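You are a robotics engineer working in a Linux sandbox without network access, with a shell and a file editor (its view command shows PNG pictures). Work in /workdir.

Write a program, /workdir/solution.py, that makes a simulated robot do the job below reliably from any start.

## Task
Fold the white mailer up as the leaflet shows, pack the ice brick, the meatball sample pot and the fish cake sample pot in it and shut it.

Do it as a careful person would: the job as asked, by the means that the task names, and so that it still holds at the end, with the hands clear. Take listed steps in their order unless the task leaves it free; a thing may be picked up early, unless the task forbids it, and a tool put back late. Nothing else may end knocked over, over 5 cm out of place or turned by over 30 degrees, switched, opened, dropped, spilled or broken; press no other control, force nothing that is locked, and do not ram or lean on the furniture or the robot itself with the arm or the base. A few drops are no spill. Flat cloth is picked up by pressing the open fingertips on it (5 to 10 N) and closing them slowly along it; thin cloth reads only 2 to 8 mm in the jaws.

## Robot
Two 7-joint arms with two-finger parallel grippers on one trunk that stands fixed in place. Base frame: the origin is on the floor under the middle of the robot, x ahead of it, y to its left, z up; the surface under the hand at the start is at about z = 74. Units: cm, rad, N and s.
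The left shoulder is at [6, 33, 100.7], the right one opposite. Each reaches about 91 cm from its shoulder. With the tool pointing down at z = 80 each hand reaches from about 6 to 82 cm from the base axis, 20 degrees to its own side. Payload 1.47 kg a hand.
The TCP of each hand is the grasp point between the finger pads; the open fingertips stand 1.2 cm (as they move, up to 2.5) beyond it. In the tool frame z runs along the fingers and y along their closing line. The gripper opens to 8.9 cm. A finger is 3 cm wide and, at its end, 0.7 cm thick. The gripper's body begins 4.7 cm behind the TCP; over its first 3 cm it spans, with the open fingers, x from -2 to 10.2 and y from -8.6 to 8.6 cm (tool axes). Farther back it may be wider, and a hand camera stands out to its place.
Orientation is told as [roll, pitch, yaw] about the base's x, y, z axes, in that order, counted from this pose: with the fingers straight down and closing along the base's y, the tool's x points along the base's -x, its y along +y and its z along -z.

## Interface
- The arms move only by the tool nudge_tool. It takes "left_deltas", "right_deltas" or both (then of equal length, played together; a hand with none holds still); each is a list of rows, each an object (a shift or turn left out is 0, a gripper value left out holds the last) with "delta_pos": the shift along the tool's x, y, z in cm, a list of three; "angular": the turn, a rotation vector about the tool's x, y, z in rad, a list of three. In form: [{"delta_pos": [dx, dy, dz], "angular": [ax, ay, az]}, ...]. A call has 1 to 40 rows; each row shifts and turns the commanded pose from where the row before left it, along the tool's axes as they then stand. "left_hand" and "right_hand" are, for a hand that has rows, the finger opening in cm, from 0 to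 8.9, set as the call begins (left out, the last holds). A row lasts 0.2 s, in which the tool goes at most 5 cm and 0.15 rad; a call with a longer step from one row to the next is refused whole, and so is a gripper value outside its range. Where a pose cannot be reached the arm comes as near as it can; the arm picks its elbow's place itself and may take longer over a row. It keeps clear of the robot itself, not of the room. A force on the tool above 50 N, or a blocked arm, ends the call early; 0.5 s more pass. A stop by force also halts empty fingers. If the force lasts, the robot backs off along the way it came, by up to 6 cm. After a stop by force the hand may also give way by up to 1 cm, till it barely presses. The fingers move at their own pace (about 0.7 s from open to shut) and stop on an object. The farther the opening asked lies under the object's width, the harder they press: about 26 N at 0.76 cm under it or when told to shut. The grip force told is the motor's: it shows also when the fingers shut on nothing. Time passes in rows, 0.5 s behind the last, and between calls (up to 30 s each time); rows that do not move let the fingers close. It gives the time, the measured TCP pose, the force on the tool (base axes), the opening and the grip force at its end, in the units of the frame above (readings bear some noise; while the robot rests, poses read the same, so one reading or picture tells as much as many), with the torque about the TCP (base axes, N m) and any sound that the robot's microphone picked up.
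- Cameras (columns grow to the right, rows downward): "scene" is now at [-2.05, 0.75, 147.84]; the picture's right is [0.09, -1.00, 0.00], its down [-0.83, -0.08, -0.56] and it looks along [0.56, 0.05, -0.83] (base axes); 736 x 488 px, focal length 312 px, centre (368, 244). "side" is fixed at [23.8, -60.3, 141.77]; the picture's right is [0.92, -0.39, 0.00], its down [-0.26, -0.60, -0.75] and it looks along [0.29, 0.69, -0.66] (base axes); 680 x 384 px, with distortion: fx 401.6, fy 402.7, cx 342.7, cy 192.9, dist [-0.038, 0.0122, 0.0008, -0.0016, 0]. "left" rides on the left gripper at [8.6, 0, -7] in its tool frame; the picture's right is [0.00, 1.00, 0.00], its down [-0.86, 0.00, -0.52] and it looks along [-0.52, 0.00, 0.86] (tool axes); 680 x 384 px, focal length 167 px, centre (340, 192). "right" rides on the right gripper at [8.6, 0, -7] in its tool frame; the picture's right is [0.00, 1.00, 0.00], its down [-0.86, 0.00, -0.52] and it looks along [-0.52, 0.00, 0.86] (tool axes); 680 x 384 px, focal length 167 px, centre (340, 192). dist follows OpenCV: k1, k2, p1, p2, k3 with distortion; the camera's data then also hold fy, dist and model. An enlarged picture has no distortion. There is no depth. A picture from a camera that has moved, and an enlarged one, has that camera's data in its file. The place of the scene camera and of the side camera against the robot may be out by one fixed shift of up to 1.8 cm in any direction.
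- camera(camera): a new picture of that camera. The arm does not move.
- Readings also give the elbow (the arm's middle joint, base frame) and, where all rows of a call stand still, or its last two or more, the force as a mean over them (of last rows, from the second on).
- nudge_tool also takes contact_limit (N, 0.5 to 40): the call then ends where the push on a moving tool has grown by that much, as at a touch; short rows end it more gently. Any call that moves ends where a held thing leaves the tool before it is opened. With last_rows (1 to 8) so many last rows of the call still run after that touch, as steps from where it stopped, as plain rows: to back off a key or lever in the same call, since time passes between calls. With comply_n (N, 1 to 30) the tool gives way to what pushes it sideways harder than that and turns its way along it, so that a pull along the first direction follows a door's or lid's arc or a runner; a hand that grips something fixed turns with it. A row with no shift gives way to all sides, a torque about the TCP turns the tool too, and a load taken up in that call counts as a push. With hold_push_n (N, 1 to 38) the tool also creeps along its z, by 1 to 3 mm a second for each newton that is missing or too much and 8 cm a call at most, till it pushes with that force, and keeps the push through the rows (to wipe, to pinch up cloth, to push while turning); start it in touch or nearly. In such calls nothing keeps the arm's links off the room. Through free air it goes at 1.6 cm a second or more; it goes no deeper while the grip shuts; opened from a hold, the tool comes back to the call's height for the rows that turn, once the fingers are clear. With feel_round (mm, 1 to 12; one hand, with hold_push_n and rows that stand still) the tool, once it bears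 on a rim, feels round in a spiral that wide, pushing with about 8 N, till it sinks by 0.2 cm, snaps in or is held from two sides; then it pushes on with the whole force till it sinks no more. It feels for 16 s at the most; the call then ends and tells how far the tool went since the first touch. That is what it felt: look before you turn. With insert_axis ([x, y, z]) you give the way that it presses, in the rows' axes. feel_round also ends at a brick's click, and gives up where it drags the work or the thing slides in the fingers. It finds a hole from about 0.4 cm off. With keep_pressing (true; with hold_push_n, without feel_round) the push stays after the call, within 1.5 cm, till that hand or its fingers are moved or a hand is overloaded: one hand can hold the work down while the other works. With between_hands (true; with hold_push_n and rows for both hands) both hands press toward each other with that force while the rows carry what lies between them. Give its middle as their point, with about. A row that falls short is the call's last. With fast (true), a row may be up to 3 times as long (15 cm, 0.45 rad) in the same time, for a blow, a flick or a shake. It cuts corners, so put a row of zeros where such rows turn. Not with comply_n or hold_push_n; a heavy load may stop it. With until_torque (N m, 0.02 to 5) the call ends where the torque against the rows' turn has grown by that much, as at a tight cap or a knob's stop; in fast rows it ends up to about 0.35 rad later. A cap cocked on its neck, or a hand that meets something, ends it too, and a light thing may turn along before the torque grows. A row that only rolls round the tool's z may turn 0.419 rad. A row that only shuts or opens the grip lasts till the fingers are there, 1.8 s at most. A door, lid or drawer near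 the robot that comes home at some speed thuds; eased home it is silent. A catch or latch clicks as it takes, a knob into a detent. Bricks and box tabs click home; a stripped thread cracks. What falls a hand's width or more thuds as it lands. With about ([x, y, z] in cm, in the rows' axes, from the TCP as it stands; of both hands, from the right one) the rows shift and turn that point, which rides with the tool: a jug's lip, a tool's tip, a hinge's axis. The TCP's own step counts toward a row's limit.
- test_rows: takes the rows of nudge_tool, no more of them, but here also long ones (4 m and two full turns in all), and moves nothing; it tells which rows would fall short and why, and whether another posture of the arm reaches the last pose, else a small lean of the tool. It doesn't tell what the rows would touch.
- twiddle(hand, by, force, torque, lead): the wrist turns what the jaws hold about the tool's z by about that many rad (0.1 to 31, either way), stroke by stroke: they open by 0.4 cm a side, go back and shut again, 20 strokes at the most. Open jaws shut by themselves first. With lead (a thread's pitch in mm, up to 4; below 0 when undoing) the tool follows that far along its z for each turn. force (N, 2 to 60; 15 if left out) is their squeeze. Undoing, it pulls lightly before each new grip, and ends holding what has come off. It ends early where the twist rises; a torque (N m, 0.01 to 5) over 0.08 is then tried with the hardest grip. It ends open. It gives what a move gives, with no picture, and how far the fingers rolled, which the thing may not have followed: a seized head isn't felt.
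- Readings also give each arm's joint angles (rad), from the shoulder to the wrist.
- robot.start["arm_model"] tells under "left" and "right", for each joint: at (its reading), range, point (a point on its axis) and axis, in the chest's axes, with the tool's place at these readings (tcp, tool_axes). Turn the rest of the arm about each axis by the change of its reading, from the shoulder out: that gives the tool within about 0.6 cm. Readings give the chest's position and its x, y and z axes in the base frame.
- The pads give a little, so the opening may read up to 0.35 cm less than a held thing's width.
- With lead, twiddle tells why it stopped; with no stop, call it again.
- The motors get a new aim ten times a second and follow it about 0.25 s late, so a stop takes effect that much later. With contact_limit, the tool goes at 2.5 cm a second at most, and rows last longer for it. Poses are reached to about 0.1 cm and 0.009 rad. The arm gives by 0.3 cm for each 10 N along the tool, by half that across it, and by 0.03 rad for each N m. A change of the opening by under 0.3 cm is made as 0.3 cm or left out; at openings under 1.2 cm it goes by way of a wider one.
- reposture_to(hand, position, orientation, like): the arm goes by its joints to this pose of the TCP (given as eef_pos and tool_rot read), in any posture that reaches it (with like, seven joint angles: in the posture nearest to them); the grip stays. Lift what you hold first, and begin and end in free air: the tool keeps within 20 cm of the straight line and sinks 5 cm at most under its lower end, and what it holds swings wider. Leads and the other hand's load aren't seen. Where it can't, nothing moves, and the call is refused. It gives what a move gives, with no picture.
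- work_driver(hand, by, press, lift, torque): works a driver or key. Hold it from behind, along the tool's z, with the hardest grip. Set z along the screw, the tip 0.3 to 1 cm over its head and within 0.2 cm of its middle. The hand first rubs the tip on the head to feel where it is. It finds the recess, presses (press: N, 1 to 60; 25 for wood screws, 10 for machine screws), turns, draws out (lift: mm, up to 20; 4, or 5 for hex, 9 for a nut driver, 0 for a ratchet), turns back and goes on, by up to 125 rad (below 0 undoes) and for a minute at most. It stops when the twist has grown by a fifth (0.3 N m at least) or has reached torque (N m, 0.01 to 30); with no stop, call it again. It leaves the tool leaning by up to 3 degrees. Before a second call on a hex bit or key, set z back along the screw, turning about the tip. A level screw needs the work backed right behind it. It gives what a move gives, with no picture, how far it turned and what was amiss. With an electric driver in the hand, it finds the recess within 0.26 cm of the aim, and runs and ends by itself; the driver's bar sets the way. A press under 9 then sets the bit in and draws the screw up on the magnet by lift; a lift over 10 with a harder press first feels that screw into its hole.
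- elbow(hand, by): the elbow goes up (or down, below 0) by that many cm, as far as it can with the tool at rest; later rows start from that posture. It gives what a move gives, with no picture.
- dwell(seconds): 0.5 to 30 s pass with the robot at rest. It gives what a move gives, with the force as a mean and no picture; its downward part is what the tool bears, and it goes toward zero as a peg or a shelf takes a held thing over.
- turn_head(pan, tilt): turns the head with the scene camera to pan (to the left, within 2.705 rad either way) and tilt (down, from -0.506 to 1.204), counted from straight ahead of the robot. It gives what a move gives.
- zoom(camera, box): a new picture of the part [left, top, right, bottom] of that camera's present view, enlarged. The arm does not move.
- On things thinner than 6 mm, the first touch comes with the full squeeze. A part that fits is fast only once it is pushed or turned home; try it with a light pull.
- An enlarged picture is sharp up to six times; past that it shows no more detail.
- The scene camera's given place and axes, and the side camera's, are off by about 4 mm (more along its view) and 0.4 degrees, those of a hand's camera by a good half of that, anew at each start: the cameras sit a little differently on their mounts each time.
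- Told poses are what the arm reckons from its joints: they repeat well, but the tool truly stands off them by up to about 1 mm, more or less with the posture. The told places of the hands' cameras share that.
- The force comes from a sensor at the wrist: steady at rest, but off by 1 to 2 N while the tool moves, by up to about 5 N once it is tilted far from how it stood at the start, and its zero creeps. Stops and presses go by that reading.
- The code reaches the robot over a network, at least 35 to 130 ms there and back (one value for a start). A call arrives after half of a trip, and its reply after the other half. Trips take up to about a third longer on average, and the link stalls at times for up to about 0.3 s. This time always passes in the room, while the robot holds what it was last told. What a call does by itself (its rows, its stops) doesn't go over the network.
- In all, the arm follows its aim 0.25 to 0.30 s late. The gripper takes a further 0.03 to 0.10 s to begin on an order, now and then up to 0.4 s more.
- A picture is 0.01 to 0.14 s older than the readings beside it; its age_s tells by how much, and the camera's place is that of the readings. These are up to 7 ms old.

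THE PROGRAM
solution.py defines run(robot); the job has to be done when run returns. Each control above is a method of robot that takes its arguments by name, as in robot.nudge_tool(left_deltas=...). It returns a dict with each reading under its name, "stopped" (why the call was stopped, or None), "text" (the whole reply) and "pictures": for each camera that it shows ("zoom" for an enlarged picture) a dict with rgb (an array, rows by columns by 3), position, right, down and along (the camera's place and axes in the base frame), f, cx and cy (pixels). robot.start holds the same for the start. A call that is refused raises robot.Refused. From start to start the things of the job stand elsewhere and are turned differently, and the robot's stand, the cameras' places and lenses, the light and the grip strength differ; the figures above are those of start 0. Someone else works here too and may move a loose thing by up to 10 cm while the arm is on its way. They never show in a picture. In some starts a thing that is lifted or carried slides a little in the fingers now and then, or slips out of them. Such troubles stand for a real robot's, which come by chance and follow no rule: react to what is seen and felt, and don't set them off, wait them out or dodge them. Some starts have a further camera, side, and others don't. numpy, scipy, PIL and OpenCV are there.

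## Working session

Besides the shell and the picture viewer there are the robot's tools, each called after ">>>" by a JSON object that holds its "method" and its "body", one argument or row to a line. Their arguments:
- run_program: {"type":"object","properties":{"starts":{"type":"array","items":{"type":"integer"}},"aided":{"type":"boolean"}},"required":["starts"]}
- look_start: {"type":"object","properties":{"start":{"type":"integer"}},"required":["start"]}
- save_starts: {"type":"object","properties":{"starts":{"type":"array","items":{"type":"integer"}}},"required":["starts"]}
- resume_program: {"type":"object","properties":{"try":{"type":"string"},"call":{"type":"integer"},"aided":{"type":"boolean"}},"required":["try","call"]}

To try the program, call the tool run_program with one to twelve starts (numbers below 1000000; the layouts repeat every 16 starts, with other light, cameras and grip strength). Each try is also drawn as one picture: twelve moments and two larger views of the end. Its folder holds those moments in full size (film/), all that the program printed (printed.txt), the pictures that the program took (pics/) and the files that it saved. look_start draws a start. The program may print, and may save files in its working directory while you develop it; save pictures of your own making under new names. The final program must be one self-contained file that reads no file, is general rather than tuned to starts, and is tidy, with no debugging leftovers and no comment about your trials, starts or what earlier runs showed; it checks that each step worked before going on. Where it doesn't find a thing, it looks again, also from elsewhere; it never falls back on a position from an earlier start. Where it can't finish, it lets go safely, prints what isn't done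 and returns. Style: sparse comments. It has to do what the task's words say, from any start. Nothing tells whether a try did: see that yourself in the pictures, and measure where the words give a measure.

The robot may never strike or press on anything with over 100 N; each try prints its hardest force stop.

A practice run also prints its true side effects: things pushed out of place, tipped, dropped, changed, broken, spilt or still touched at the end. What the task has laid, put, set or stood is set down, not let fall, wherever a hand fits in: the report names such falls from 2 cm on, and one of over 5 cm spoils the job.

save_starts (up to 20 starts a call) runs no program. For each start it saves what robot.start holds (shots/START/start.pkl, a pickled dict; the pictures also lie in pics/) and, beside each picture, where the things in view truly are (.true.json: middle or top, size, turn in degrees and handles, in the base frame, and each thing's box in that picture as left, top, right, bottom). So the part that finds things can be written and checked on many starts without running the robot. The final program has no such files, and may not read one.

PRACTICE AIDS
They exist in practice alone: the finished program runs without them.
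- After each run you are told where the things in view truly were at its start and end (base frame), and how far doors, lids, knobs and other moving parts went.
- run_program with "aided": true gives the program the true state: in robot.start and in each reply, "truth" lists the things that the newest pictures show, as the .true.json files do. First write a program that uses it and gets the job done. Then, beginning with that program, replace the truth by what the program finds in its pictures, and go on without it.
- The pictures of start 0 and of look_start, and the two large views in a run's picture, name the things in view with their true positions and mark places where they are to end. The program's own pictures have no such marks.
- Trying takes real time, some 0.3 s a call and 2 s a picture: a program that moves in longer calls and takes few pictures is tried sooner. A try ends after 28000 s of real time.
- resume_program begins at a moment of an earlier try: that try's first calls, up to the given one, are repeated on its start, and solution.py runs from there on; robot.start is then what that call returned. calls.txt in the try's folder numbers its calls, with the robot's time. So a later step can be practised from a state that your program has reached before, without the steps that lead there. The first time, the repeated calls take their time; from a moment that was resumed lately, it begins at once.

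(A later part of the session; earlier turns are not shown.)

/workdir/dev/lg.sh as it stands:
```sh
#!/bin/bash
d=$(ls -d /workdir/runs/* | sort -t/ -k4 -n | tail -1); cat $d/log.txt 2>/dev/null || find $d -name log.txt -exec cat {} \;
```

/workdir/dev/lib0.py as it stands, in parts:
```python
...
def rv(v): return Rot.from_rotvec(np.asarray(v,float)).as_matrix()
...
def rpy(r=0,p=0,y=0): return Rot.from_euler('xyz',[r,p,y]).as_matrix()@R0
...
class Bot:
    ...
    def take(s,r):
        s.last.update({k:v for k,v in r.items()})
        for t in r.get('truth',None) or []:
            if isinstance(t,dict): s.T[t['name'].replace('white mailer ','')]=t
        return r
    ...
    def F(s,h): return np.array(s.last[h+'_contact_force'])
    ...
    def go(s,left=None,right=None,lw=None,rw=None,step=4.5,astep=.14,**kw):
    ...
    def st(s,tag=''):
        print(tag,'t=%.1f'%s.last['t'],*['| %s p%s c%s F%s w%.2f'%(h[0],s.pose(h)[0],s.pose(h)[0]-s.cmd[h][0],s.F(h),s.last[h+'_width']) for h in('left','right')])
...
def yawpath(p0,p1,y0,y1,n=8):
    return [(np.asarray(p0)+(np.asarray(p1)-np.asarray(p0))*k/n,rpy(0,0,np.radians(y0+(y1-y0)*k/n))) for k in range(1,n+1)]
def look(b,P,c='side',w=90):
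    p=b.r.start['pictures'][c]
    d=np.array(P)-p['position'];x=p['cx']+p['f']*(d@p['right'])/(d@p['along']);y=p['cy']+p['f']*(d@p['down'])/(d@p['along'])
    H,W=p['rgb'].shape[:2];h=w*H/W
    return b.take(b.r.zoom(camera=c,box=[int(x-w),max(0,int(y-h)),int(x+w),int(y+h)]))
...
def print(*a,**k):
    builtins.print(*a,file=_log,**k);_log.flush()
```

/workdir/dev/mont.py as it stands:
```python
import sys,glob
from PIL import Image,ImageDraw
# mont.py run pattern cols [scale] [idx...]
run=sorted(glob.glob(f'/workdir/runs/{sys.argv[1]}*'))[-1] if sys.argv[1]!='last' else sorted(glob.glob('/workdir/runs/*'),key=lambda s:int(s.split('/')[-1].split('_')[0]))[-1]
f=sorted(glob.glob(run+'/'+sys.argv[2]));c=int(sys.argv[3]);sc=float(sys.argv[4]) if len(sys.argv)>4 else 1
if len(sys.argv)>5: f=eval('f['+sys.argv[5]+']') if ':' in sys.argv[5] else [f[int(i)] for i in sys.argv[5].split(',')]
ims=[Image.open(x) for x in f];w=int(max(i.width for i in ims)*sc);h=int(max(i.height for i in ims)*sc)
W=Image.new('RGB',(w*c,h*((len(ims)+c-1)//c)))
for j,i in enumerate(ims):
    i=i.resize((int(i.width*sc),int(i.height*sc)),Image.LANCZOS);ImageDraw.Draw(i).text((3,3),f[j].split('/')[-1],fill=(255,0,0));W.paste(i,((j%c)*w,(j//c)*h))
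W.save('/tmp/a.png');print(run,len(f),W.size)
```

View /tmp/a.png

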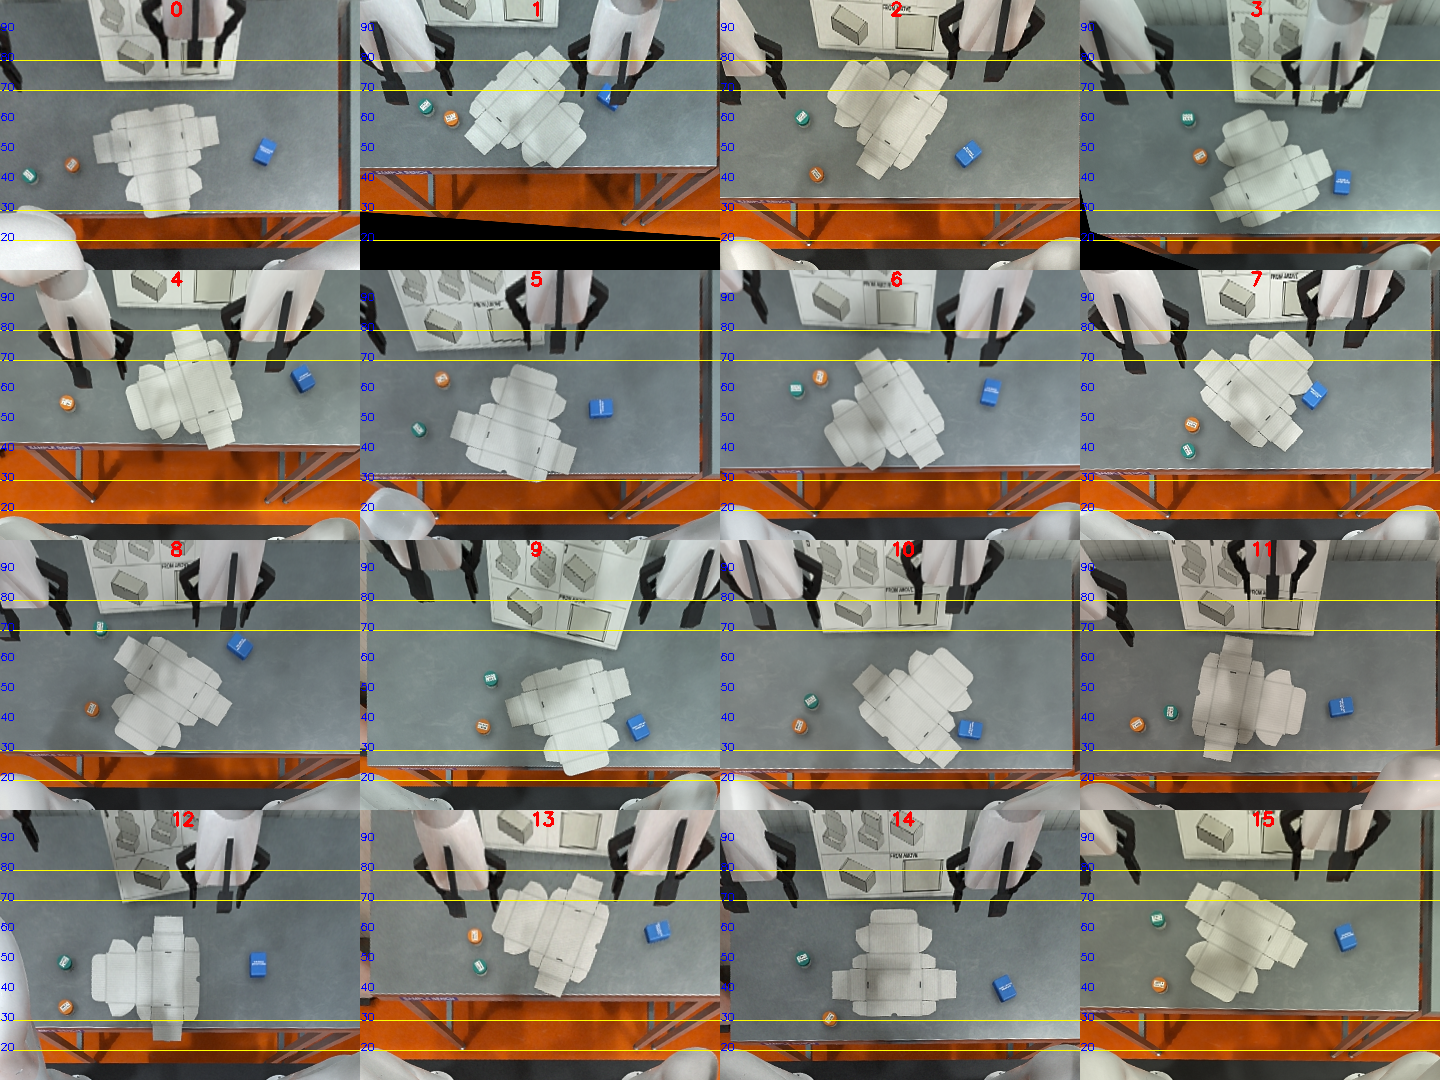

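```bash
cd /workdir; cat > dev/e7.py <<'E'
def run(robot):
    b=Bot(robot);D=np.radians
    M=np.array([[0,1,0],[-1,0,0],[0,0,1.]]);C=np.array([41.35,1.4,74.])
    W=lambda u,v,w: C+M@[u,v,w]
    def at(tip,R,off=(0,0,2.43)): return (tip-R@np.array(off),R)
    def sh(tag):
        T=b.T;print(tag,'L',b.F('left'),'R',b.F('right'),T['front wall']['now'],T['white mailer']['centre'],T['white mailer']['yaw'],b.last['t'])
    b.go(right=yawpath(b.cmd['right'][0],[30,-22,92],0,0),left=yawpath(b.cmd['left'][0],[42,10,92],0,180),lw=8.9,rw=0)
    RL=rpy(0,0,D(180));o=(0,0,1.2)
    b.go(left=[at(W(0,3,2),RL,o)]);b.go(left=[at(W(0,3,0),RL,o)]);sh('press')
    b.go(left=[at(W(4,-8,0),RL,o)],step=1);sh('drag')
    b.go(left=[at(W(4,-8,4),RL,o)]);b.go(left=[b.cmd['left']]*4,lw=0)
    C[:2]=b.T['white mailer']['centre'][:2]
    RL=rv([-D(45),0,0])@rpy(0,0,D(180))
    RR=rv([0,-D(40),0])@rpy(0,0,0);o=(-1.5,0,2.43)
    b.go(left=[at(W(-3,2,4),RL)],right=[at(W(4,-13,4),RR,o)])
    b.go(left=[at(W(-3,2,.3),RL)],right=[at(W(4,-13,-1.5),RR,o)]);b.st()
    b.go(right=[at(W(4,-9.6,-1.5),RR,o)]);b.st()
    def arc(a,r=4.2): return at(W(4,-5.15-r*np.cos(D(a))+.15*np.sin(D(a))*-1,.14+r*np.sin(D(a))-.15*np.cos(D(a))),RR,o)
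    a=-15
    for top in (10,20,40,60,90,110,130):
        for a in np.r_[np.arange(a,top,10),top]:
            b.go(right=[arc(a),arc(a)]);sh(f'a{a}')
        look(b,W(3,-8,2),w=70)
        while a>-15:
            a-=8;b.go(right=[arc(a),arc(a)]);sh(f'   back{a}')
            if b.T['front wall']['now']>a+10 and np.linalg.norm(b.F('right'))<.5: break
    for i in range(3):
        b.take(robot.dwell(seconds=10));sh('wait')
E
cat dev/lib0.py dev/e7.py > solution.py
```

```text
(no output)
```

>>> {"method": "run_program", "body": {
  "starts": [14],
  "aided": true
}}

```text
start 14: the program ran to its end; ended at 184 s after 163 calls; force stops 3, the hardest at 52 N; side effects: sample box is still touched; picture: runs/010_start14/film.png
truly, at the start (base frame, cm): white mailer middle [41.3, 1.4, 74.1], turned -90.0 degrees; ice brick middle [39.3, -34.6, 75.0], turned 115.0 degrees; white mailer inside top [41.7, 1.4, 74.3], turned -90.0 degrees; meatball sample pot middle [49.0, 31.0, 75.1], turned 112.0 degrees; fish cake sample pot middle [29.4, 22.3, 75.1], turned -35.0 degrees; white mailer right inner wall middle [41.3, -16.5, 74.1], turned to 0.0 degrees (shut 90.0, open 0.0); white mailer right wall top middle [41.3, -13.6, 74.1], turned to -0.0 degrees (shut 90.0, open 0.0); white mailer right outer wall middle [41.3, -10.6, 74.1], turned to -0.0 degrees (shut 90.0, open 0.0); white mailer right back ear middle [48.9, -9.8, 74.1], turned to 0.0 degrees (shut 90.0, open 0.0); white mailer right front ear middle [33.6, -9.8, 74.1], turned to -0.0 degrees (shut 90.0, open 0.0); white mailer right lid wing middle [56.8, -8.7, 74.1], turned to 0.0 degrees (shut 90.0, open 0.0); white mailer left inner wall middle [41.3, 19.3, 74.1],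 turned to -0.0 degrees (shut 90.0, open 0.0); white mailer left wall top middle [41.3, 16.4, 74.1], turned to -0.0 degrees (shut 90.0, open 0.0); white mailer back wall middle [49.1, 1.4, 74.1], turned to -0.0 degrees (shut 90.0, open 0.0); white mailer left outer wall middle [41.3, 13.4, 74.1], turned to -0.0 degrees (shut 90.0, open 0.0); white mailer front wall middle [33.5, 1.4, 74.1], turned to 0.0 degrees (shut 90.0, open 0.0)
truly, at the end (base frame, cm): white mailer middle [34.9, -0.8, 74.1], turned -89.0 degrees; ice brick middle [39.3, -34.6, 75.0], turned 115.0 degrees; white mailer inside top [35.3, -0.8, 74.3], turned -89.0 degrees; meatball sample pot middle [49.0, 31.0, 75.1], turned 112.0 degrees; fish cake sample pot middle [29.4, 22.3, 75.1], turned -35.0 degrees; white mailer front wall middle [27.1, -1.0, 74.1], turned to 0.0 degrees (shut 90.0, open 0.0); white mailer left outer wall middle [34.7, 11.2, 74.2], turned to 0.0 degrees (shut 90.0, open 0.0); white mailer back wall middle [42.7, -0.7, 74.2], turned to 0.0 degrees (shut 90.0, open 0.0); white mailer left back ear middle [42.4, 10.5, 74.2], turned to 0.0 degrees (shut 90.0, open 0.0); white mailer right front ear middle [27.4, -12.2, 74.2], turned to 0.3 degrees (shut 90.0, open 0.0); white mailer left wall top middle [34.7, 14.1, 74.2], turned to -0.0 degrees (shut 90.0, open 0.0); white mailer left front ear middle [27.1, 10.3, 74.2], turned to 0.0 degrees (shut 90.0, open 0.0); white mailer left inner wall middle [34.6, 17.0, 74.2], turned to -0.0 degrees (shut 90.0, open 0.0); white mailer lid middle [50.3, -0.6, 74.2], turned to -0.0 degrees (shut 90.0, open 0.0); white mailer left lid wing middle [50.2, 9.5, 74.2], turned to 0.1 degrees (shut 90.0, open 0.0); white mailer right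 outer wall middle [35.1, -12.8, 74.2], turned to 0.1 degrees (shut 90.0, open 0.0)
truly, parts that move: white mailer right inner wall turns from 90 (shut) to 0 (open) degrees: 0 at the start, 0 to 0 on the way, -0 at the end; white mailer right wall top turns from 90 (shut) to 0 (open) degrees: -0 at the start, -0 to -0 on the way, -0 at the end; white mailer right outer wall turns from 90 (shut) to 0 (open) degrees: -0 at the start, -0 to 0.2 on the way, 0.1 at the end; white mailer right back ear turns from 90 (shut) to 0 (open) degrees: 0 at the start, 0 to 0.1 on the way, 0.1 at the end; white mailer right front ear turns from 90 (shut) to 0 (open) degrees: -0 at the start, -0 to 0.3 on the way, 0.3 at the end; white mailer right lid wing turns from 90 (shut) to 0 (open) degrees: 0 at the start, 0 to 0 on the way, 0 at the end; white mailer left inner wall turns from 90 (shut) to 0 (open) degrees: -0 at the start, -0 to -0 on the way, -0 at the end; white mailer left wall top turns from 90 (shut) to 0 (open) degrees: -0 at the start, -0 to -0 on the way, -0 at the end
```

```bash
cd /workdir; dev/lg.sh | sed 's/L \[[^]]*\]//';  python3 dev/mont.py last 'pics/*zoom.png' 3 0.6
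```

```text
press  R [ 0.   0.  -0.1] -0.0 [41.3, 1.4, 74.1] -90.0 7.6
drag  R [ 0.   0.  -0.1] 0.2 [34.3, -0.8, 74.1] -89.0 10.6
REACH ["right hand out of reach, approached as far as the arm can: row 2 (row 2: the arm would meet the robot's body; short by 2.3 cm and 0.0 rad)"]
 t=17.8 | l p[36.3   4.09 76.37] c[0. 0. 0.] F[-2.7  2.4 14.4] w0.00 | r p[18.56 -4.69 75.61] c[0. 0. 0.] F[-0.3 -0.2 -0.1] w0.00
REACH ["right hand out of reach, approached as far as the arm can: row 1 (row 1: the arm would meet the robot's body; short by 4.1 cm and 0.0 rad)"]
 t=18.6 | l p[36.3   4.09 76.37] c[0. 0. 0.] F[-2.4  1.9 13.5] w0.00 | r p[18.57 -4.69 75.64] c[0. 0. 0.] F[-0.2 -0.1 -0.2] w0.00
REACH ["right hand out of reach, approached as far as the arm can: row 1 (row 1: the arm would meet the robot's body; short by 4.1 cm and 0.0 rad)"]
a-15  R [-0.1 -0.1 -0.2] 0.2 [34.3, -0.8, 74.1] -89.0 19.4
REACH ["right hand out of reach, approached as far as the arm can: row 1 (row 1: the arm would meet the robot's body; short by 3.8 cm and 0.0 rad)"]
a-5  R [-0.2 -0.2 -0.2] 0.2 [34.3, -0.8, 74.1] -89.0 20.2
REACH ["right hand out of reach, approached as far as the arm can: row 1 (row 1: the arm would meet the robot's body; short by 3.6 cm and 0.0 rad)"]
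a5  R [-0.2  0.   0. ] 0.2 [34.3, -0.8, 74.1] -89.0 21.0
STOPPED stopped in row 2 (right hand): the force on the tool passed its limit at 50 N (the readings are from after the stop); the commanded pose is now the measured one
a10  R [-1.9  0.   0.9] 0.2 [34.3, -0.8, 74.1] -89.0 22.0
REACH ["right hand out of reach, approached as far as the arm can: row 1 (row 1: the arm would meet the robot's body; short by 1.2 cm and 0.0 rad)"]
   back2  R [-1.6  0.2  0.6] 0.2 [34.3, -0.8, 74.1] -89.0 22.9
REACH ["right hand out of reach, approached as far as the arm can: row 1 (row 1: the arm would meet the robot's body; short by 1.6 cm and 0.0 rad)"]
   back-6  R [-1.5  0.3  0.6] 0.2 [34.3, -0.8, 74.1] -89.0 23.7
REACH ["right hand out of reach, approached as far as the arm can: row 1 (row 1: the arm would meet the robot's body; short by 2.1 cm and 0.0 rad)"]
   back-14  R [-1.5  0.2  0.5] 0.2 [34.3, -0.8, 74.1] -89.0 24.5
REACH ["right hand out of reach, approached as far as the arm can: row 1 (row 1: the arm would meet the robot's body; short by 2.7 cm and 0.0 rad)"]
   back-22  R [-1.4  0.2  0.5] 0.2 [34.3, -0.8, 74.1] -89.0 25.3
REACH ["right hand out of reach, approached as far as the arm can: row 1 (row 1: the arm would meet the robot's body; short by 2.7 cm and 0.0 rad)"]
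a-22  R [-1.5  0.2  0.7] 0.2 [34.3, -0.8, 74.1] -89.0 26.1
REACH ["right hand out of reach, approached as far as the arm can: row 1 (row 1: the arm would meet the robot's body; short by 2.0 cm and 0.0 rad)"]
a-12  R [-1.4  0.1  0.6] 0.2 [34.3, -0.8, 74.1] -89.0 26.9
REACH ["right hand out of reach, approached as far as the arm can: row 1 (row 1: the arm would meet the robot's body; short by 1.3 cm and 0.0 rad)"]
a-2  R [-1.5  0.2  0.6] 0.2 [34.3, -0.8, 74.1] -89.0 27.7
REACH ["right hand out of reach, approached as far as the arm can: row 1 (row 1: the arm would meet the robot's body; short by 1.1 cm and 0.0 rad)"]
a8  R [-1.5  0.1  0.5] 0.2 [34.3, -0.8, 74.1] -89.0 28.5
NOTE ['stops so far: 1, the hardest at 50 N']
a18  R [-12.1  -0.9   4.6] 0.2 [34.3, -0.8, 74.1] -89.0 29.5
NOTE ['stops so far: 1, the hardest at 50 N']
a20  R [-10.5  -0.3   3.8] 0.2 [34.3, -0.8, 74.1] -89.0 30.5
NOTE ['stops so far: 1, the hardest at 50 N']
   back12  R [-8.7 -4.5 18.8] 0.2 [34.3, -0.8, 74.1] -89.0 31.5
REACH ["right hand out of reach, approached as far as the arm can: row 1 (row 1: the arm would meet the robot's body; short by 0.4 cm and 0.0 rad)"]
   back4  R [-8.9 -6.7 25.4] 0.2 [34.3, -0.8, 74.1] -89.0 32.3
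REACH ["right hand out of reach, approached as far as the arm can: row 1 (row 1: the arm would meet the robot's body; short by 1.8 cm and 0.0 rad)"]
   back-4  R [-9.  -6.4 25.5] 0.2 [34.3, -0.8, 74.1] -89.0 33.1
REACH ["right hand out of reach, approached as far as the arm can: row 1 (row 1: the arm would meet the robot's body; short by 2.4 cm and 0.0 rad)"]
   back-12  R [-9.  -6.7 25.6] 0.2 [34.3, -0.8, 74.1] -89.0 33.9
REACH ["right hand out of reach, approached as far as the arm can: row 1 (row 1: the arm would meet the robot's body; short by 2.9 cm and 0.0 rad)"]
   back-20  R [-9.1 -6.7 25.6] 0.2 [34.3, -0.8, 74.1] -89.0 34.7
REACH ["right hand out of reach, approached as far as the arm can: row 1 (row 1: the arm would meet the robot's body; short by 2.9 cm and 0.0 rad)"]
a-20  R [-9.  -6.6 25.4] 0.2 [34.3, -0.8, 74.1] -89.0 35.5
REACH ["right hand out of reach, approached as far as the arm can: row 1 (row 1: the arm would meet the robot's body; short by 2.2 cm and 0.0 rad)"]
a-10  R [-8.9 -6.7 25.3] 0.2 [34.3, -0.8, 74.1] -89.0 36.3
REACH ["right hand out of reach, approached as far as the arm can: row 1 (row 1: the arm would meet the robot's body; short by 1.5 cm and 0.0 rad)"]
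a0  R [-8.9 -6.5 25.4] 0.2 [34.3, -0.8, 74.1] -89.0 37.1
REACH ["right hand out of reach, approached as far as the arm can: row 1 (row 1: the arm would meet the robot's body; short by 0.8 cm and 0.0 rad)"]
a10  R [-8.8 -6.5 25.3] 0.2 [34.3, -0.8, 74.1] -89.0 37.9
NOTE ['stops so far: 1, the hardest at 50 N']
a20  R [-16.4  -7.9  27.1] 0.2 [34.3, -0.8, 74.1] -89.0 38.9
NOTE ['stops so far: 1, the hardest at 50 N']
a30  R [-20.6  -3.    9.8] 0.2 [34.3, -0.8, 74.1] -89.0 39.9
NOTE ['stops so far: 1, the hardest at 50 N']
a40  R [-1.9 -0.6  3.4] -0.4 [34.4, -0.8, 74.2] -89.0 40.9
NOTE ['stops so far: 1, the hardest at 50 N']
   back32  R [-0.6 -1.6 12.2] -0.4 [34.4, -0.8, 74.2] -89.0 42.0
NOTE ['stops so far: 1, the hardest at 50 N']
   back24  R [ 3.  -6.7 28.5] -0.4 [34.4, -0.8, 74.2] -89.0 43.0
NOTE ['stops so far: 1, the hardest at 50 N']
SHORT right 1.13 0.016 , tilt: [0.042, 1.019]
stops so far: 1, the hardest at 50 N
   back16  R [ 2.7 -9.6 38.3] -0.3 [34.4, -0.8, 74.2] -89.0 43.9
REACH ["right hand out of reach, approached as far as the arm can: row 1 (row 1: the arm would meet the robot's body; short by 0.6 cm and 0.0 rad)"]
   back8  R [ 2.6 -9.8 38.2] -0.3 [34.4, -0.8, 74.2] -89.0 44.7
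REACH ["right hand out of reach, approached as far as the arm can: row 1 (row 1: the arm would meet the robot's body; short by 2.1 cm and 0.017 rad)"]
   back0  R [ 2.6 -9.8 38.3] -0.3 [34.4, -0.8, 74.2] -89.0 45.7
REACH ["right hand out of reach, approached as far as the arm can: row 1 (row 1: the arm would meet the robot's body; short by 2.7 cm and 0.017 rad)"]
   back-8  R [ 2.7 -9.6 38.2] -0.3 [34.4, -0.8, 74.2] -89.0 46.5
REACH ["right hand out of reach, approached as far as the arm can: row 1 (row 1: the arm would meet the robot's body; short by 3.2 cm and 0.017 rad)"]
   back-16  R [ 2.6 -9.6 38.2] -0.3 [34.4, -0.8, 74.2] -89.0 47.3
REACH ["right hand out of reach, approached as far as the arm can: row 1 (row 1: the arm would meet the robot's body; short by 3.2 cm and 0.017 rad)"]
a-16  R [ 2.7 -9.7 38.5] -0.3 [34.4, -0.8, 74.2] -89.0 48.1
REACH ["right hand out of reach, approached as far as the arm can: row 1 (row 1: the arm would meet the robot's body; short by 2.5 cm and 0.017 rad)"]
a-6  R [ 2.7 -9.5 38.4] -0.3 [34.4, -0.8, 74.2] -89.0 48.9
REACH ["right hand out of reach, approached as far as the arm can: row 1 (row 1: the arm would meet the robot's body; short by 1.9 cm and 0.017 rad)"]
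a4  R [ 2.7 -9.5 38.5] -0.3 [34.4, -0.8, 74.2] -89.0 49.7
REACH ["right hand out of reach, approached as far as the arm can: row 1 (row 1: the arm would meet the robot's body; short by 1.2 cm and 0.017 rad)"]
a14  R [ 2.7 -9.6 38.2] -0.3 [34.4, -0.8, 74.2] -89.0 50.5
NOTE ['stops so far: 1, the hardest at 50 N']
a24  R [16.  -9.6 40.8] -0.3 [34.4, -0.8, 74.2] -89.0 51.5
NOTE ['stops so far: 1, the hardest at 50 N']
a34  R [ 9.1 -2.  19.3] -0.3 [34.4, -0.8, 74.2] -89.0 52.5
NOTE ['stops so far: 1, the hardest at 50 N']
SHORT right 1.06 0.013 , tilt: [0.042, 1.019]
stops so far: 1, the hardest at 50 N
a44  R [1.6 1.6 5.9] -0.3 [34.4, -0.8, 74.2] -89.0 53.5
NOTE ['stops so far: 1, the hardest at 50 N']
SHORT right 1.39 0.019 , tilt: [0.042, 1.019]
stops so far: 1, the hardest at 50 N
a54  R [-0.1  0.  -0.2] -0.2 [34.4, -0.8, 74.2] -89.0 54.5
NOTE ['stops so far: 1, the hardest at 50 N']
SHORT right 1.4 0.019 , tilt: [0.042, 1.019]
stops so far: 1, the hardest at 50 N
a60  R [-0.3  0.  -0.2] -0.2 [34.4, -0.8, 74.2] -89.0 55.5
NOTE ['stops so far: 1, the hardest at 50 N']
SHORT right 1.33 0.019 , tilt: [0.042, 1.019]
stops so far: 1, the hardest at 50 N
   back52  R [ 0.   0.  -0.3] -0.2 [34.4, -0.8, 74.2] -89.0 56.5
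NOTE ['stops so far: 1, the hardest at 50 N']
SHORT right 1.06 0.011 , tilt: [0.042, 1.019]
stops so far: 1, the hardest at 50 N
   back44  R [ 3.4 -2.1  7.3] -0.2 [34.4, -0.8, 74.2] -89.0 57.5
NOTE ['stops so far: 1, the hardest at 50 N']
   back36  R [ 7.3 -5.5 19.2] -0.2 [34.4, -0.8, 74.2] -89.0 58.5
NOTE ['stops so far: 1, the hardest at 50 N']
   back28  R [12.1 -9.7 34. ] -0.2 [34.4, -0.8, 74.2] -89.0 59.5
NOTE ['stops so far: 1, the hardest at 50 N']
   back20  R [ 13.7 -12.2  43.2] -0.2 [34.4, -0.8, 74.2] -89.0 60.5
REACH ["right hand out of reach, approached as far as the arm can: row 1 (row 1: the arm would meet the robot's body; short by 0.6 cm and 0.0 rad)"]
   back12  R [ 13.6 -12.3  43.5] -0.2 [34.4, -0.8, 74.2] -89.0 61.3
REACH ["right hand out of reach, approached as far as the arm can: row 1 (row 1: the arm would meet the robot's body; short by 1.8 cm and 0.017 rad)"]
   back4  R [ 13.6 -12.3  43.3] -0.2 [34.4, -0.8, 74.2] -89.0 62.1
REACH ["right hand out of reach, approached as far as the arm can: row 1 (row 1: the arm would meet the robot's body; short by 2.3 cm and 0.017 rad)"]
   back-4  R [ 13.5 -12.3  43.5] -0.2 [34.4, -0.8, 74.2] -89.0 62.9
REACH ["right hand out of reach, approached as far as the arm can: row 1 (row 1: the arm would meet the robot's body; short by 2.8 cm and 0.017 rad)"]
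   back-12  R [ 13.8 -12.2  43.5] -0.2 [34.4, -0.8, 74.2] -89.0 63.7
REACH ["right hand out of reach, approached as far as the arm can: row 1 (row 1: the arm would meet the robot's body; short by 3.4 cm and 0.017 rad)"]
   back-20  R [ 13.9 -12.2  43.3] -0.2 [34.4, -0.8, 74.2] -89.0 64.5
REACH ["right hand out of reach, approached as far as the arm can: row 1 (row 1: the arm would meet the robot's body; short by 3.4 cm and 0.017 rad)"]
a-20  R [ 13.6 -12.2  43.3] -0.2 [34.4, -0.8, 74.2] -89.0 65.3
REACH ["right hand out of reach, approached as far as the arm can: row 1 (row 1: the arm would meet the robot's body; short by 2.7 cm and 0.017 rad)"]
a-10  R [ 13.7 -12.2  43.4] -0.2 [34.4, -0.8, 74.2] -89.0 66.1
REACH ["right hand out of reach, approached as far as the arm can: row 1 (row 1: the arm would meet the robot's body; short by 2.0 cm and 0.017 rad)"]
a0  R [ 13.7 -12.2  43.4] -0.2 [34.4, -0.8, 74.2] -89.0 66.9
REACH ["right hand out of reach, approached as far as the arm can: row 1 (row 1: the arm would meet the robot's body; short by 1.4 cm and 0.017 rad)"]
a10  R [ 13.7 -12.2  43.4] -0.2 [34.4, -0.8, 74.2] -89.0 67.8
REACH ["right hand out of reach, approached as far as the arm can: row 1 (row 1: the arm would meet the robot's body; short by 0.6 cm and 0.017 rad)"]
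a20  R [ 15.6 -11.9  42.7] -0.2 [34.4, -0.8, 74.2] -89.0 68.6
NOTE ['stops so far: 1, the hardest at 50 N']
a30  R [15.1 -8.2 34.6] -0.2 [34.4, -0.8, 74.2] -89.0 69.7
NOTE ['stops so far: 1, the hardest at 50 N']
a40  R [ 8.1 -2.3 17.3] -0.2 [34.4, -0.8, 74.2] -89.0 70.7
NOTE ['stops so far: 1, the hardest at 50 N']
SHORT right 1.62 0.041 , tilt: [0.042, 1.019]
stops so far: 1, the hardest at 50 N
a50  R [-0.1  1.3  4.2] -0.2 [34.4, -0.8, 74.2] -89.0 71.7
NOTE ['stops so far: 1, the hardest at 50 N']
SHORT right 1.76 0.044 , tilt: [0.042, 1.019]
stops so far: 1, the hardest at 50 N
a60  R [-0.1 -0.2  0. ] -0.2 [34.4, -0.8, 74.2] -89.0 72.7
NOTE ['stops so far: 1, the hardest at 50 N']
SHORT right 1.77 0.044 , tilt: [0.042, 1.019]
stops so far: 1, the hardest at 50 N
a70  R [-0.3 -0.1 -0.2] -0.2 [34.4, -0.8, 74.2] -89.0 73.7
NOTE ['stops so far: 1, the hardest at 50 N']
SHORT right 1.82 0.044 , tilt: [0.042, 1.019]
stops so far: 1, the hardest at 50 N
a80  R [-0.1  0.  -0.1] -0.2 [34.4, -0.8, 74.2] -89.0 74.7
NOTE ['stops so far: 1, the hardest at 50 N']
SHORT right 1.83 0.044 , tilt: [0.042, 1.019]
stops so far: 1, the hardest at 50 N
a90  R [-0.2  0.  -0.1] -0.2 [34.4, -0.8, 74.2] -89.0 75.7
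NOTE ['stops so far: 1, the hardest at 50 N']
SHORT right 1.78 0.044 , tilt: [0.042, 1.019]
stops so far: 1, the hardest at 50 N
   back82  R [-0.1 -0.1  0. ] -0.2 [34.4, -0.8, 74.2] -89.0 76.8
NOTE ['stops so far: 1, the hardest at 50 N']
SHORT right 1.79 0.044 , tilt: [0.042, 1.019]
stops so far: 1, the hardest at 50 N
   back74  R [-0.4 -0.1  0. ] -0.2 [34.4, -0.8, 74.2] -89.0 77.8
NOTE ['stops so far: 1, the hardest at 50 N']
SHORT right 1.78 0.044 , tilt: [0.042, 1.019]
stops so far: 1, the hardest at 50 N
   back66  R [-0.1 -0.2 -0.2] -0.2 [34.4, -0.8, 74.2] -89.0 78.8
NOTE ['stops so far: 1, the hardest at 50 N']
SHORT right 1.82 0.044 , tilt: [0.042, 1.019]
stops so far: 1, the hardest at 50 N
   back58  R [-0.2 -0.1 -0.1] -0.2 [34.4, -0.8, 74.2] -89.0 79.8
NOTE ['stops so far: 1, the hardest at 50 N']
SHORT right 1.53 0.039 , tilt: [0.042, 1.019]
stops so far: 1, the hardest at 50 N
   back50  R [ 2.8 -1.1  5.3] -0.2 [34.4, -0.9, 74.2] -89.0 80.8
NOTE ['stops so far: 1, the hardest at 50 N']
SHORT right 1.04 0.027 , tilt: [0.042, 1.019]
stops so far: 1, the hardest at 50 N
   back42  R [ 7.2 -4.4 16.3] -0.2 [34.4, -0.9, 74.2] -89.0 81.8
NOTE ['stops so far: 1, the hardest at 50 N']
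   back34  R [12.9 -7.7 30.2] -0.2 [34.4, -0.9, 74.2] -89.0 82.8
NOTE ['stops so far: 1, the hardest at 50 N']
   back26  R [ 17.3 -11.5  44.2] -0.2 [34.4, -0.9, 74.2] -89.0 83.8
STOPPED stopped in row 2 (right hand): the force on the tool passed its limit at 52 N (the readings are from after the stop); the commanded pose is now the measured one
   back18  R [-0.3  0.   0.2] 0.0 [34.5, -0.9, 74.2] -89.0 84.7
NOTE ['stops so far: 2, the hardest at 52 N']
SHORT right 1.23 0.022 , tilt: [0.042, 1.019]
stops so far: 2, the hardest at 52 N
   back10  R [ 2.6 -9.6 36.7] 0.0 [34.5, -0.9, 74.1] -89.0 85.7
REACH ["right hand out of reach, approached as far as the arm can: row 1 (row 1: the arm would meet the robot's body; short by 0.5 cm and 0.0 rad)"]
   back2  R [  2.1 -12.3  41.2] 0.0 [34.5, -0.9, 74.1] -89.0 86.5
REACH ["right hand out of reach, approached as far as the arm can: row 1 (row 1: the arm would meet the robot's body; short by 2.4 cm and 0.017 rad)"]
   back-6  R [  2.4 -12.2  41. ] 0.0 [34.5, -0.9, 74.1] -89.0 87.3
REACH ["right hand out of reach, approached as far as the arm can: row 1 (row 1: the arm would meet the robot's body; short by 2.9 cm and 0.017 rad)"]
   back-14  R [  2.5 -12.2  40.9] 0.0 [34.5, -0.9, 74.1] -89.0 88.1
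REACH ["right hand out of reach, approached as far as the arm can: row 1 (row 1: the arm would meet the robot's body; short by 3.5 cm and 0.017 rad)"]
   back-22  R [  2.3 -12.2  41.1] 0.0 [34.5, -0.9, 74.1] -89.0 88.9
REACH ["right hand out of reach, approached as far as the arm can: row 1 (row 1: the arm would meet the robot's body; short by 3.5 cm and 0.017 rad)"]
a-22  R [  2.5 -12.1  40.9] 0.0 [34.5, -0.9, 74.1] -89.0 89.7
REACH ["right hand out of reach, approached as far as the arm can: row 1 (row 1: the arm would meet the robot's body; short by 2.8 cm and 0.017 rad)"]
a-12  R [  2.5 -12.1  41.1] 0.0 [34.5, -0.9, 74.1] -89.0 90.5
REACH ["right hand out of reach, approached as far as the arm can: row 1 (row 1: the arm would meet the robot's body; short by 2.1 cm and 0.017 rad)"]
a-2  R [  2.6 -12.1  40.9] 0.0 [34.5, -0.9, 74.1] -89.0 91.3
REACH ["right hand out of reach, approached as far as the arm can: row 1 (row 1: the arm would meet the robot's body; short by 1.4 cm and 0.017 rad)"]
a8  R [  2.6 -12.1  41. ] 0.0 [34.5, -0.9, 74.1] -89.0 92.1
REACH ["right hand out of reach, approached as far as the arm can: row 1 (row 1: the arm would meet the robot's body; short by 0.7 cm and 0.017 rad)"]
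a18  R [  2.5 -12.1  41. ] 0.0 [34.5, -0.9, 74.1] -89.0 92.9
NOTE ['stops so far: 2, the hardest at 52 N']
a28  R [ 2.5 -9.1 36.1] 0.0 [34.5, -0.9, 74.1] -89.0 93.9
NOTE ['stops so far: 2, the hardest at 52 N']
a38  R [-3.1 -3.6 18.4] 0.0 [34.5, -0.9, 74.1] -89.0 94.9
NOTE ['stops so far: 2, the hardest at 52 N']
SHORT right 1.3 0.02 , tilt: [0.042, 1.019]
stops so far: 2, the hardest at 52 N
a48  R [-2.6 -0.4  3.9] 0.0 [34.5, -0.9, 74.1] -89.0 95.9
NOTE ['stops so far: 2, the hardest at 52 N']
SHORT right 1.31 0.018 , tilt: [0.042, 1.019]
stops so far: 2, the hardest at 52 N
a58  R [-0.3 -0.2 -0.1] -0.0 [34.5, -0.9, 74.2] -89.0 97.0
NOTE ['stops so far: 2, the hardest at 52 N']
SHORT right 1.36 0.019 , tilt: [0.042, 1.019]
stops so far: 2, the hardest at 52 N
a68  R [-0.1 -0.2 -0.2] -0.0 [34.5, -0.9, 74.2] -89.0 98.0
NOTE ['stops so far: 2, the hardest at 52 N']
SHORT right 1.38 0.02 , tilt: [0.042, 1.019]
stops so far: 2, the hardest at 52 N
a78  R [-0.4 -0.2 -0.2] -0.0 [34.5, -0.9, 74.2] -89.0 99.0
NOTE ['stops so far: 2, the hardest at 52 N']
SHORT right 1.38 0.018 , tilt: [0.042, 1.019]
stops so far: 2, the hardest at 52 N
a88  R [-0.3 -0.2 -0.2] -0.0 [34.5, -0.9, 74.2] -89.0 100.0
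NOTE ['stops so far: 2, the hardest at 52 N']
SHORT right 1.36 0.02 , tilt: [0.042, 1.019]
stops so far: 2, the hardest at 52 N
a98  R [-0.2  0.  -0.1] -0.0 [34.5, -0.9, 74.2] -89.0 101.0
NOTE ['stops so far: 2, the hardest at 52 N']
SHORT right 1.43 0.02 , tilt: [0.042, 1.019]
stops so far: 2, the hardest at 52 N
a108  R [-0.3 -0.1 -0.1] -0.0 [34.5, -0.9, 74.2] -89.0 102.0
NOTE ['stops so far: 2, the hardest at 52 N']
SHORT right 1.4 0.02 , tilt: [0.042, 1.019]
stops so far: 2, the hardest at 52 N
a110  R [-0.1  0.  -0.2] -0.0 [34.5, -0.9, 74.2] -89.0 103.0
NOTE ['stops so far: 2, the hardest at 52 N']
SHORT right 1.41 0.02 , tilt: [0.042, 1.019]
stops so far: 2, the hardest at 52 N
   back102  R [-0.3 -0.2  0. ] -0.0 [34.5, -0.9, 74.2] -89.0 104.3
NOTE ['stops so far: 2, the hardest at 52 N']
SHORT right 1.38 0.018 , tilt: [0.042, 1.019]
stops so far: 2, the hardest at 52 N
   back94  R [-0.3 -0.2 -0.3] -0.0 [34.5, -0.9, 74.2] -89.0 105.3
NOTE ['stops so far: 2, the hardest at 52 N']
SHORT right 1.36 0.018 , tilt: [0.042, 1.019]
stops so far: 2, the hardest at 52 N
   back86  R [-0.2 -0.3 -0.2] -0.0 [34.5, -0.9, 74.1] -89.0 106.3
NOTE ['stops so far: 2, the hardest at 52 N']
SHORT right 1.36 0.02 , tilt: [0.042, 1.019]
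stops so far: 2, the hardest at 52 N
   back78  R [-0.2 -0.2 -0.2] -0.0 [34.5, -0.9, 74.1] -89.0 107.3
NOTE ['stops so far: 2, the hardest at 52 N']
SHORT right 1.4 0.018 , tilt: [0.042, 1.019]
stops so far: 2, the hardest at 52 N
   back70  R [-0.2 -0.1 -0.1] -0.0 [34.5, -0.9, 74.1] -89.0 108.3
NOTE ['stops so far: 2, the hardest at 52 N']
SHORT right 1.36 0.02 , tilt: [0.042, 1.019]
stops so far: 2, the hardest at 52 N
   back62  R [-0.3 -0.3 -0.2] -0.0 [34.5, -0.9, 74.1] -89.0 109.4
NOTE ['stops so far: 2, the hardest at 52 N']
SHORT right 1.36 0.02 , tilt: [0.042, 1.019]
stops so far: 2, the hardest at 52 N
   back54  R [ 0.  -0.2 -0.1] -0.0 [34.5, -0.9, 74.1] -89.0 110.4
NOTE ['stops so far: 2, the hardest at 52 N']
SHORT right 1.14 0.016 , tilt: [0.042, 1.019]
stops so far: 2, the hardest at 52 N
   back46  R [ 1.6 -0.5  3.2] -0.0 [34.5, -0.9, 74.1] -89.0 111.4
NOTE ['stops so far: 2, the hardest at 52 N']
   back38  R [ 6.9 -4.7 16.3] -0.0 [34.5, -0.9, 74.1] -89.0 112.4
NOTE ['stops so far: 2, the hardest at 52 N']
   back30  R [11.8 -8.6 30.9] -0.0 [34.5, -0.9, 74.1] -89.0 113.4
NOTE ['stops so far: 2, the hardest at 52 N']
   back22  R [13.7 -9.7 39.1] -0.0 [34.5, -0.9, 74.1] -89.0 114.4
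REACH ["right hand out of reach, approached as far as the arm can: row 1 (row 1: the arm would meet the robot's body; short by 0.6 cm and 0.0 rad)"]
   back14  R [13.6 -9.7 39.1] -0.0 [34.5, -0.9, 74.1] -89.0 115.2
REACH ["right hand out of reach, approached as far as the arm can: row 1 (row 1: the arm would meet the robot's body; short by 1.7 cm and 0.017 rad)"]
   back6  R [13.5 -9.5 39.1] -0.0 [34.5, -0.9, 74.1] -89.0 116.0
REACH ["right hand out of reach, approached as far as the arm can: row 1 (row 1: the arm would meet the robot's body; short by 2.2 cm and 0.017 rad)"]
   back-2  R [13.5 -9.6 39.1] -0.0 [34.5, -0.9, 74.1] -89.0 116.8
REACH ["right hand out of reach, approached as far as the arm can: row 1 (row 1: the arm would meet the robot's body; short by 2.8 cm and 0.017 rad)"]
   back-10  R [13.6 -9.7 39. ] -0.0 [34.5, -0.9, 74.1] -89.0 117.5
REACH ["right hand out of reach, approached as far as the arm can: row 1 (row 1: the arm would meet the robot's body; short by 3.3 cm and 0.017 rad)"]
   back-18  R [13.6 -9.7 38.9] -0.0 [34.5, -0.9, 74.1] -89.0 118.3
REACH ["right hand out of reach, approached as far as the arm can: row 1 (row 1: the arm would meet the robot's body; short by 3.3 cm and 0.017 rad)"]
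a-18  R [13.5 -9.7 39.2] -0.0 [34.5, -0.9, 74.1] -89.0 119.1
REACH ["right hand out of reach, approached as far as the arm can: row 1 (row 1: the arm would meet the robot's body; short by 2.6 cm and 0.017 rad)"]
a-8  R [13.6 -9.7 39.2] -0.0 [34.5, -0.9, 74.1] -89.0 119.9
REACH ["right hand out of reach, approached as far as the arm can: row 1 (row 1: the arm would meet the robot's body; short by 2.0 cm and 0.017 rad)"]
a2  R [13.6 -9.6 39. ] -0.0 [34.5, -0.9, 74.1] -89.0 120.7
REACH ["right hand out of reach, approached as far as the arm can: row 1 (row 1: the arm would meet the robot's body; short by 1.3 cm and 0.017 rad)"]
a12  R [13.7 -9.6 39.1] -0.0 [34.5, -0.9, 74.1] -89.0 121.5
REACH ["right hand out of reach, approached as far as the arm can: row 1 (row 1: the arm would meet the robot's body; short by 0.6 cm and 0.017 rad)"]
a22  R [ 15.7 -10.8  41.9] -0.0 [34.5, -0.9, 74.1] -89.0 122.3
NOTE ['stops so far: 2, the hardest at 52 N']
a32  R [13.8 -4.9 30.1] -0.0 [34.5, -0.9, 74.1] -89.0 123.3
NOTE ['stops so far: 2, the hardest at 52 N']
SHORT right 1.64 0.039 , tilt: [0.042, 1.019]
stops so far: 2, the hardest at 52 N
a42  R [-1.7 -0.9  7.2] -0.0 [34.5, -0.9, 74.1] -89.0 124.3
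NOTE ['stops so far: 2, the hardest at 52 N']
SHORT right 1.88 0.047 , tilt: [0.042, 1.019]
stops so far: 2, the hardest at 52 N
a52  R [-4.4  0.   1.2] -0.0 [34.5, -0.9, 74.1] -89.0 125.3
NOTE ['stops so far: 2, the hardest at 52 N']
SHORT right 1.78 0.041 , tilt: [0.042, 1.019]
stops so far: 2, the hardest at 52 N
a62  R [-0.3  0.  -0.4] -0.0 [34.5, -0.9, 74.1] -89.0 126.3
NOTE ['stops so far: 2, the hardest at 52 N']
SHORT right 1.72 0.041 , tilt: [0.042, 1.019]
stops so far: 2, the hardest at 52 N
a72  R [-0.4 -0.1 -0.2] -0.0 [34.5, -0.9, 74.1] -89.0 127.3
NOTE ['stops so far: 2, the hardest at 52 N']
SHORT right 1.82 0.041 , tilt: [0.042, 1.019]
stops so far: 2, the hardest at 52 N
a82  R [-0.3  0.  -0.4] 0.0 [34.5, -0.9, 74.1] -89.0 128.3
NOTE ['stops so far: 2, the hardest at 52 N']
SHORT right 1.8 0.041 , tilt: [0.042, 1.019]
stops so far: 2, the hardest at 52 N
a92  R [-0.2 -0.3 -0.4] 0.0 [34.5, -0.9, 74.1] -89.0 129.3
NOTE ['stops so far: 2, the hardest at 52 N']
SHORT right 1.86 0.041 , tilt: [0.042, 1.019]
stops so far: 2, the hardest at 52 N
a102  R [-0.3 -0.2 -0.4] -0.0 [34.6, -0.9, 74.1] -89.0 130.3
NOTE ['stops so far: 2, the hardest at 52 N']
SHORT right 1.92 0.041 , tilt: [0.042, 1.019]
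stops so far: 2, the hardest at 52 N
a112  R [-0.4 -0.1 -0.3] -0.0 [34.6, -0.9, 74.1] -89.0 131.3
NOTE ['stops so far: 2, the hardest at 52 N']
SHORT right 1.86 0.043 , tilt: [0.042, 1.019]
stops so far: 2, the hardest at 52 N
a122  R [-2.4 -0.8  4.2] 0.0 [34.6, -0.9, 74.1] -89.0 132.3
NOTE ['stops so far: 2, the hardest at 52 N']
SHORT right 1.69 0.044 , tilt: [0.042, 1.019]
stops so far: 2, the hardest at 52 N
a130  R [-5.  -0.8 11. ] 0.0 [34.9, -0.8, 74.1] -89.0 133.3
NOTE ['stops so far: 2, the hardest at 52 N']
SHORT right 1.77 0.038 , tilt: [0.042, 1.019]
stops so far: 2, the hardest at 52 N
   back122  R [1.1 0.5 2.9] 0.0 [34.9, -0.8, 74.1] -89.0 134.4
NOTE ['stops so far: 2, the hardest at 52 N']
SHORT right 1.85 0.041 , tilt: [0.042, 1.019]
stops so far: 2, the hardest at 52 N
   back114  R [-0.4 -0.1 -0.6] -0.0 [34.9, -0.8, 74.2] -89.0 135.4
NOTE ['stops so far: 2, the hardest at 52 N']
SHORT right 1.83 0.041 , tilt: [0.042, 1.019]
stops so far: 2, the hardest at 52 N
   back106  R [-0.2  0.  -0.1] -0.0 [34.9, -0.8, 74.2] -89.0 136.4
NOTE ['stops so far: 2, the hardest at 52 N']
SHORT right 1.83 0.041 , tilt: [0.042, 1.019]
stops so far: 2, the hardest at 52 N
   back98  R [ 0.  -0.2 -0.5] -0.0 [34.9, -0.8, 74.1] -89.0 137.4
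NOTE ['stops so far: 2, the hardest at 52 N']
SHORT right 1.84 0.041 , tilt: [0.042, 1.019]
stops so far: 2, the hardest at 52 N
   back90  R [-0.3 -0.3 -0.3] -0.0 [34.9, -0.8, 74.1] -89.0 138.3
NOTE ['stops so far: 2, the hardest at 52 N']
SHORT right 1.77 0.041 , tilt: [0.042, 1.019]
stops so far: 2, the hardest at 52 N
   back82  R [-0.1 -0.2 -0.3] -0.0 [34.9, -0.8, 74.1] -89.0 139.4
NOTE ['stops so far: 2, the hardest at 52 N']
SHORT right 1.76 0.041 , tilt: [0.042, 1.019]
stops so far: 2, the hardest at 52 N
   back74  R [-0.2 -0.3 -0.4] -0.0 [34.9, -0.8, 74.1] -89.0 140.3
NOTE ['stops so far: 2, the hardest at 52 N']
SHORT right 1.77 0.041 , tilt: [0.042, 1.019]
stops so far: 2, the hardest at 52 N
   back66  R [-0.1 -0.2 -0.2] -0.0 [34.9, -0.8, 74.1] -89.0 141.4
NOTE ['stops so far: 2, the hardest at 52 N']
SHORT right 1.82 0.041 , tilt: [0.042, 1.019]
stops so far: 2, the hardest at 52 N
   back58  R [-0.2 -0.2 -0.3] -0.0 [34.9, -0.8, 74.1] -89.0 142.6
NOTE ['stops so far: 2, the hardest at 52 N']
SHORT right 1.56 0.037 , tilt: [0.042, 1.019]
stops so far: 2, the hardest at 52 N
   back50  R [ 1.7 -1.5  4.5] -0.0 [34.9, -0.8, 74.1] -89.0 143.5
NOTE ['stops so far: 2, the hardest at 52 N']
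SHORT right 1.05 0.024 , tilt: [0.042, 1.019]
stops so far: 2, the hardest at 52 N
   back42  R [ 7.1 -4.6 16.2] 0.0 [34.9, -0.8, 74.1] -89.0 144.5
STOPPED stopped in row 2 (right hand): the force on the tool passed its limit at 50 N (the readings are from after the stop); the commanded pose is now the measured one
   back34  R [-0.3 -0.1 -0.3] 0.0 [34.9, -0.8, 74.1] -89.0 146.0
NOTE ['stops so far: 3, the hardest at 52 N']
   back26  R [-2.5 -0.7  0.4] 0.0 [34.9, -0.8, 74.1] -89.0 147.0
NOTE ['stops so far: 3, the hardest at 52 N']
   back18  R [-3.8 -3.1 13.5] 0.0 [34.9, -0.8, 74.1] -89.0 148.0
NOTE ['stops so far: 3, the hardest at 52 N']
   back10  R [-6.7 -4.5 24.1] 0.0 [34.9, -0.8, 74.1] -89.0 149.0
REACH ["right hand out of reach, approached as far as the arm can: row 1 (row 1: the arm would meet the robot's body; short by 0.6 cm and 0.0 rad)"]
   back2  R [-6.7 -4.6 24.2] 0.0 [34.9, -0.8, 74.1] -89.0 149.8
REACH ["right hand out of reach, approached as far as the arm can: row 1 (row 1: the arm would meet the robot's body; short by 2.0 cm and 0.017 rad)"]
   back-6  R [-6.8 -4.6 24.3] 0.0 [34.9, -0.8, 74.1] -89.0 150.6
REACH ["right hand out of reach, approached as far as the arm can: row 1 (row 1: the arm would meet the robot's body; short by 2.6 cm and 0.017 rad)"]
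   back-14  R [-6.7 -4.6 24.3] 0.0 [34.9, -0.8, 74.1] -89.0 151.4
REACH ["right hand out of reach, approached as far as the arm can: row 1 (row 1: the arm would meet the robot's body; short by 3.2 cm and 0.017 rad)"]
   back-22  R [-6.7 -4.5 24.3] 0.0 [34.9, -0.8, 74.1] -89.0 152.2
wait  R [-7.  -4.4 24. ] 0.0 [34.9, -0.8, 74.1] -89.0 162.7
wait  R [-7.  -4.4 24.1] 0.0 [34.9, -0.8, 74.1] -89.0 173.3
wait  R [-7.1 -4.3 23.5] 0.0 [34.9, -0.8, 74.1] -89.0 183.8
/workdir/runs/010_start14 7 (1224, 693)
```

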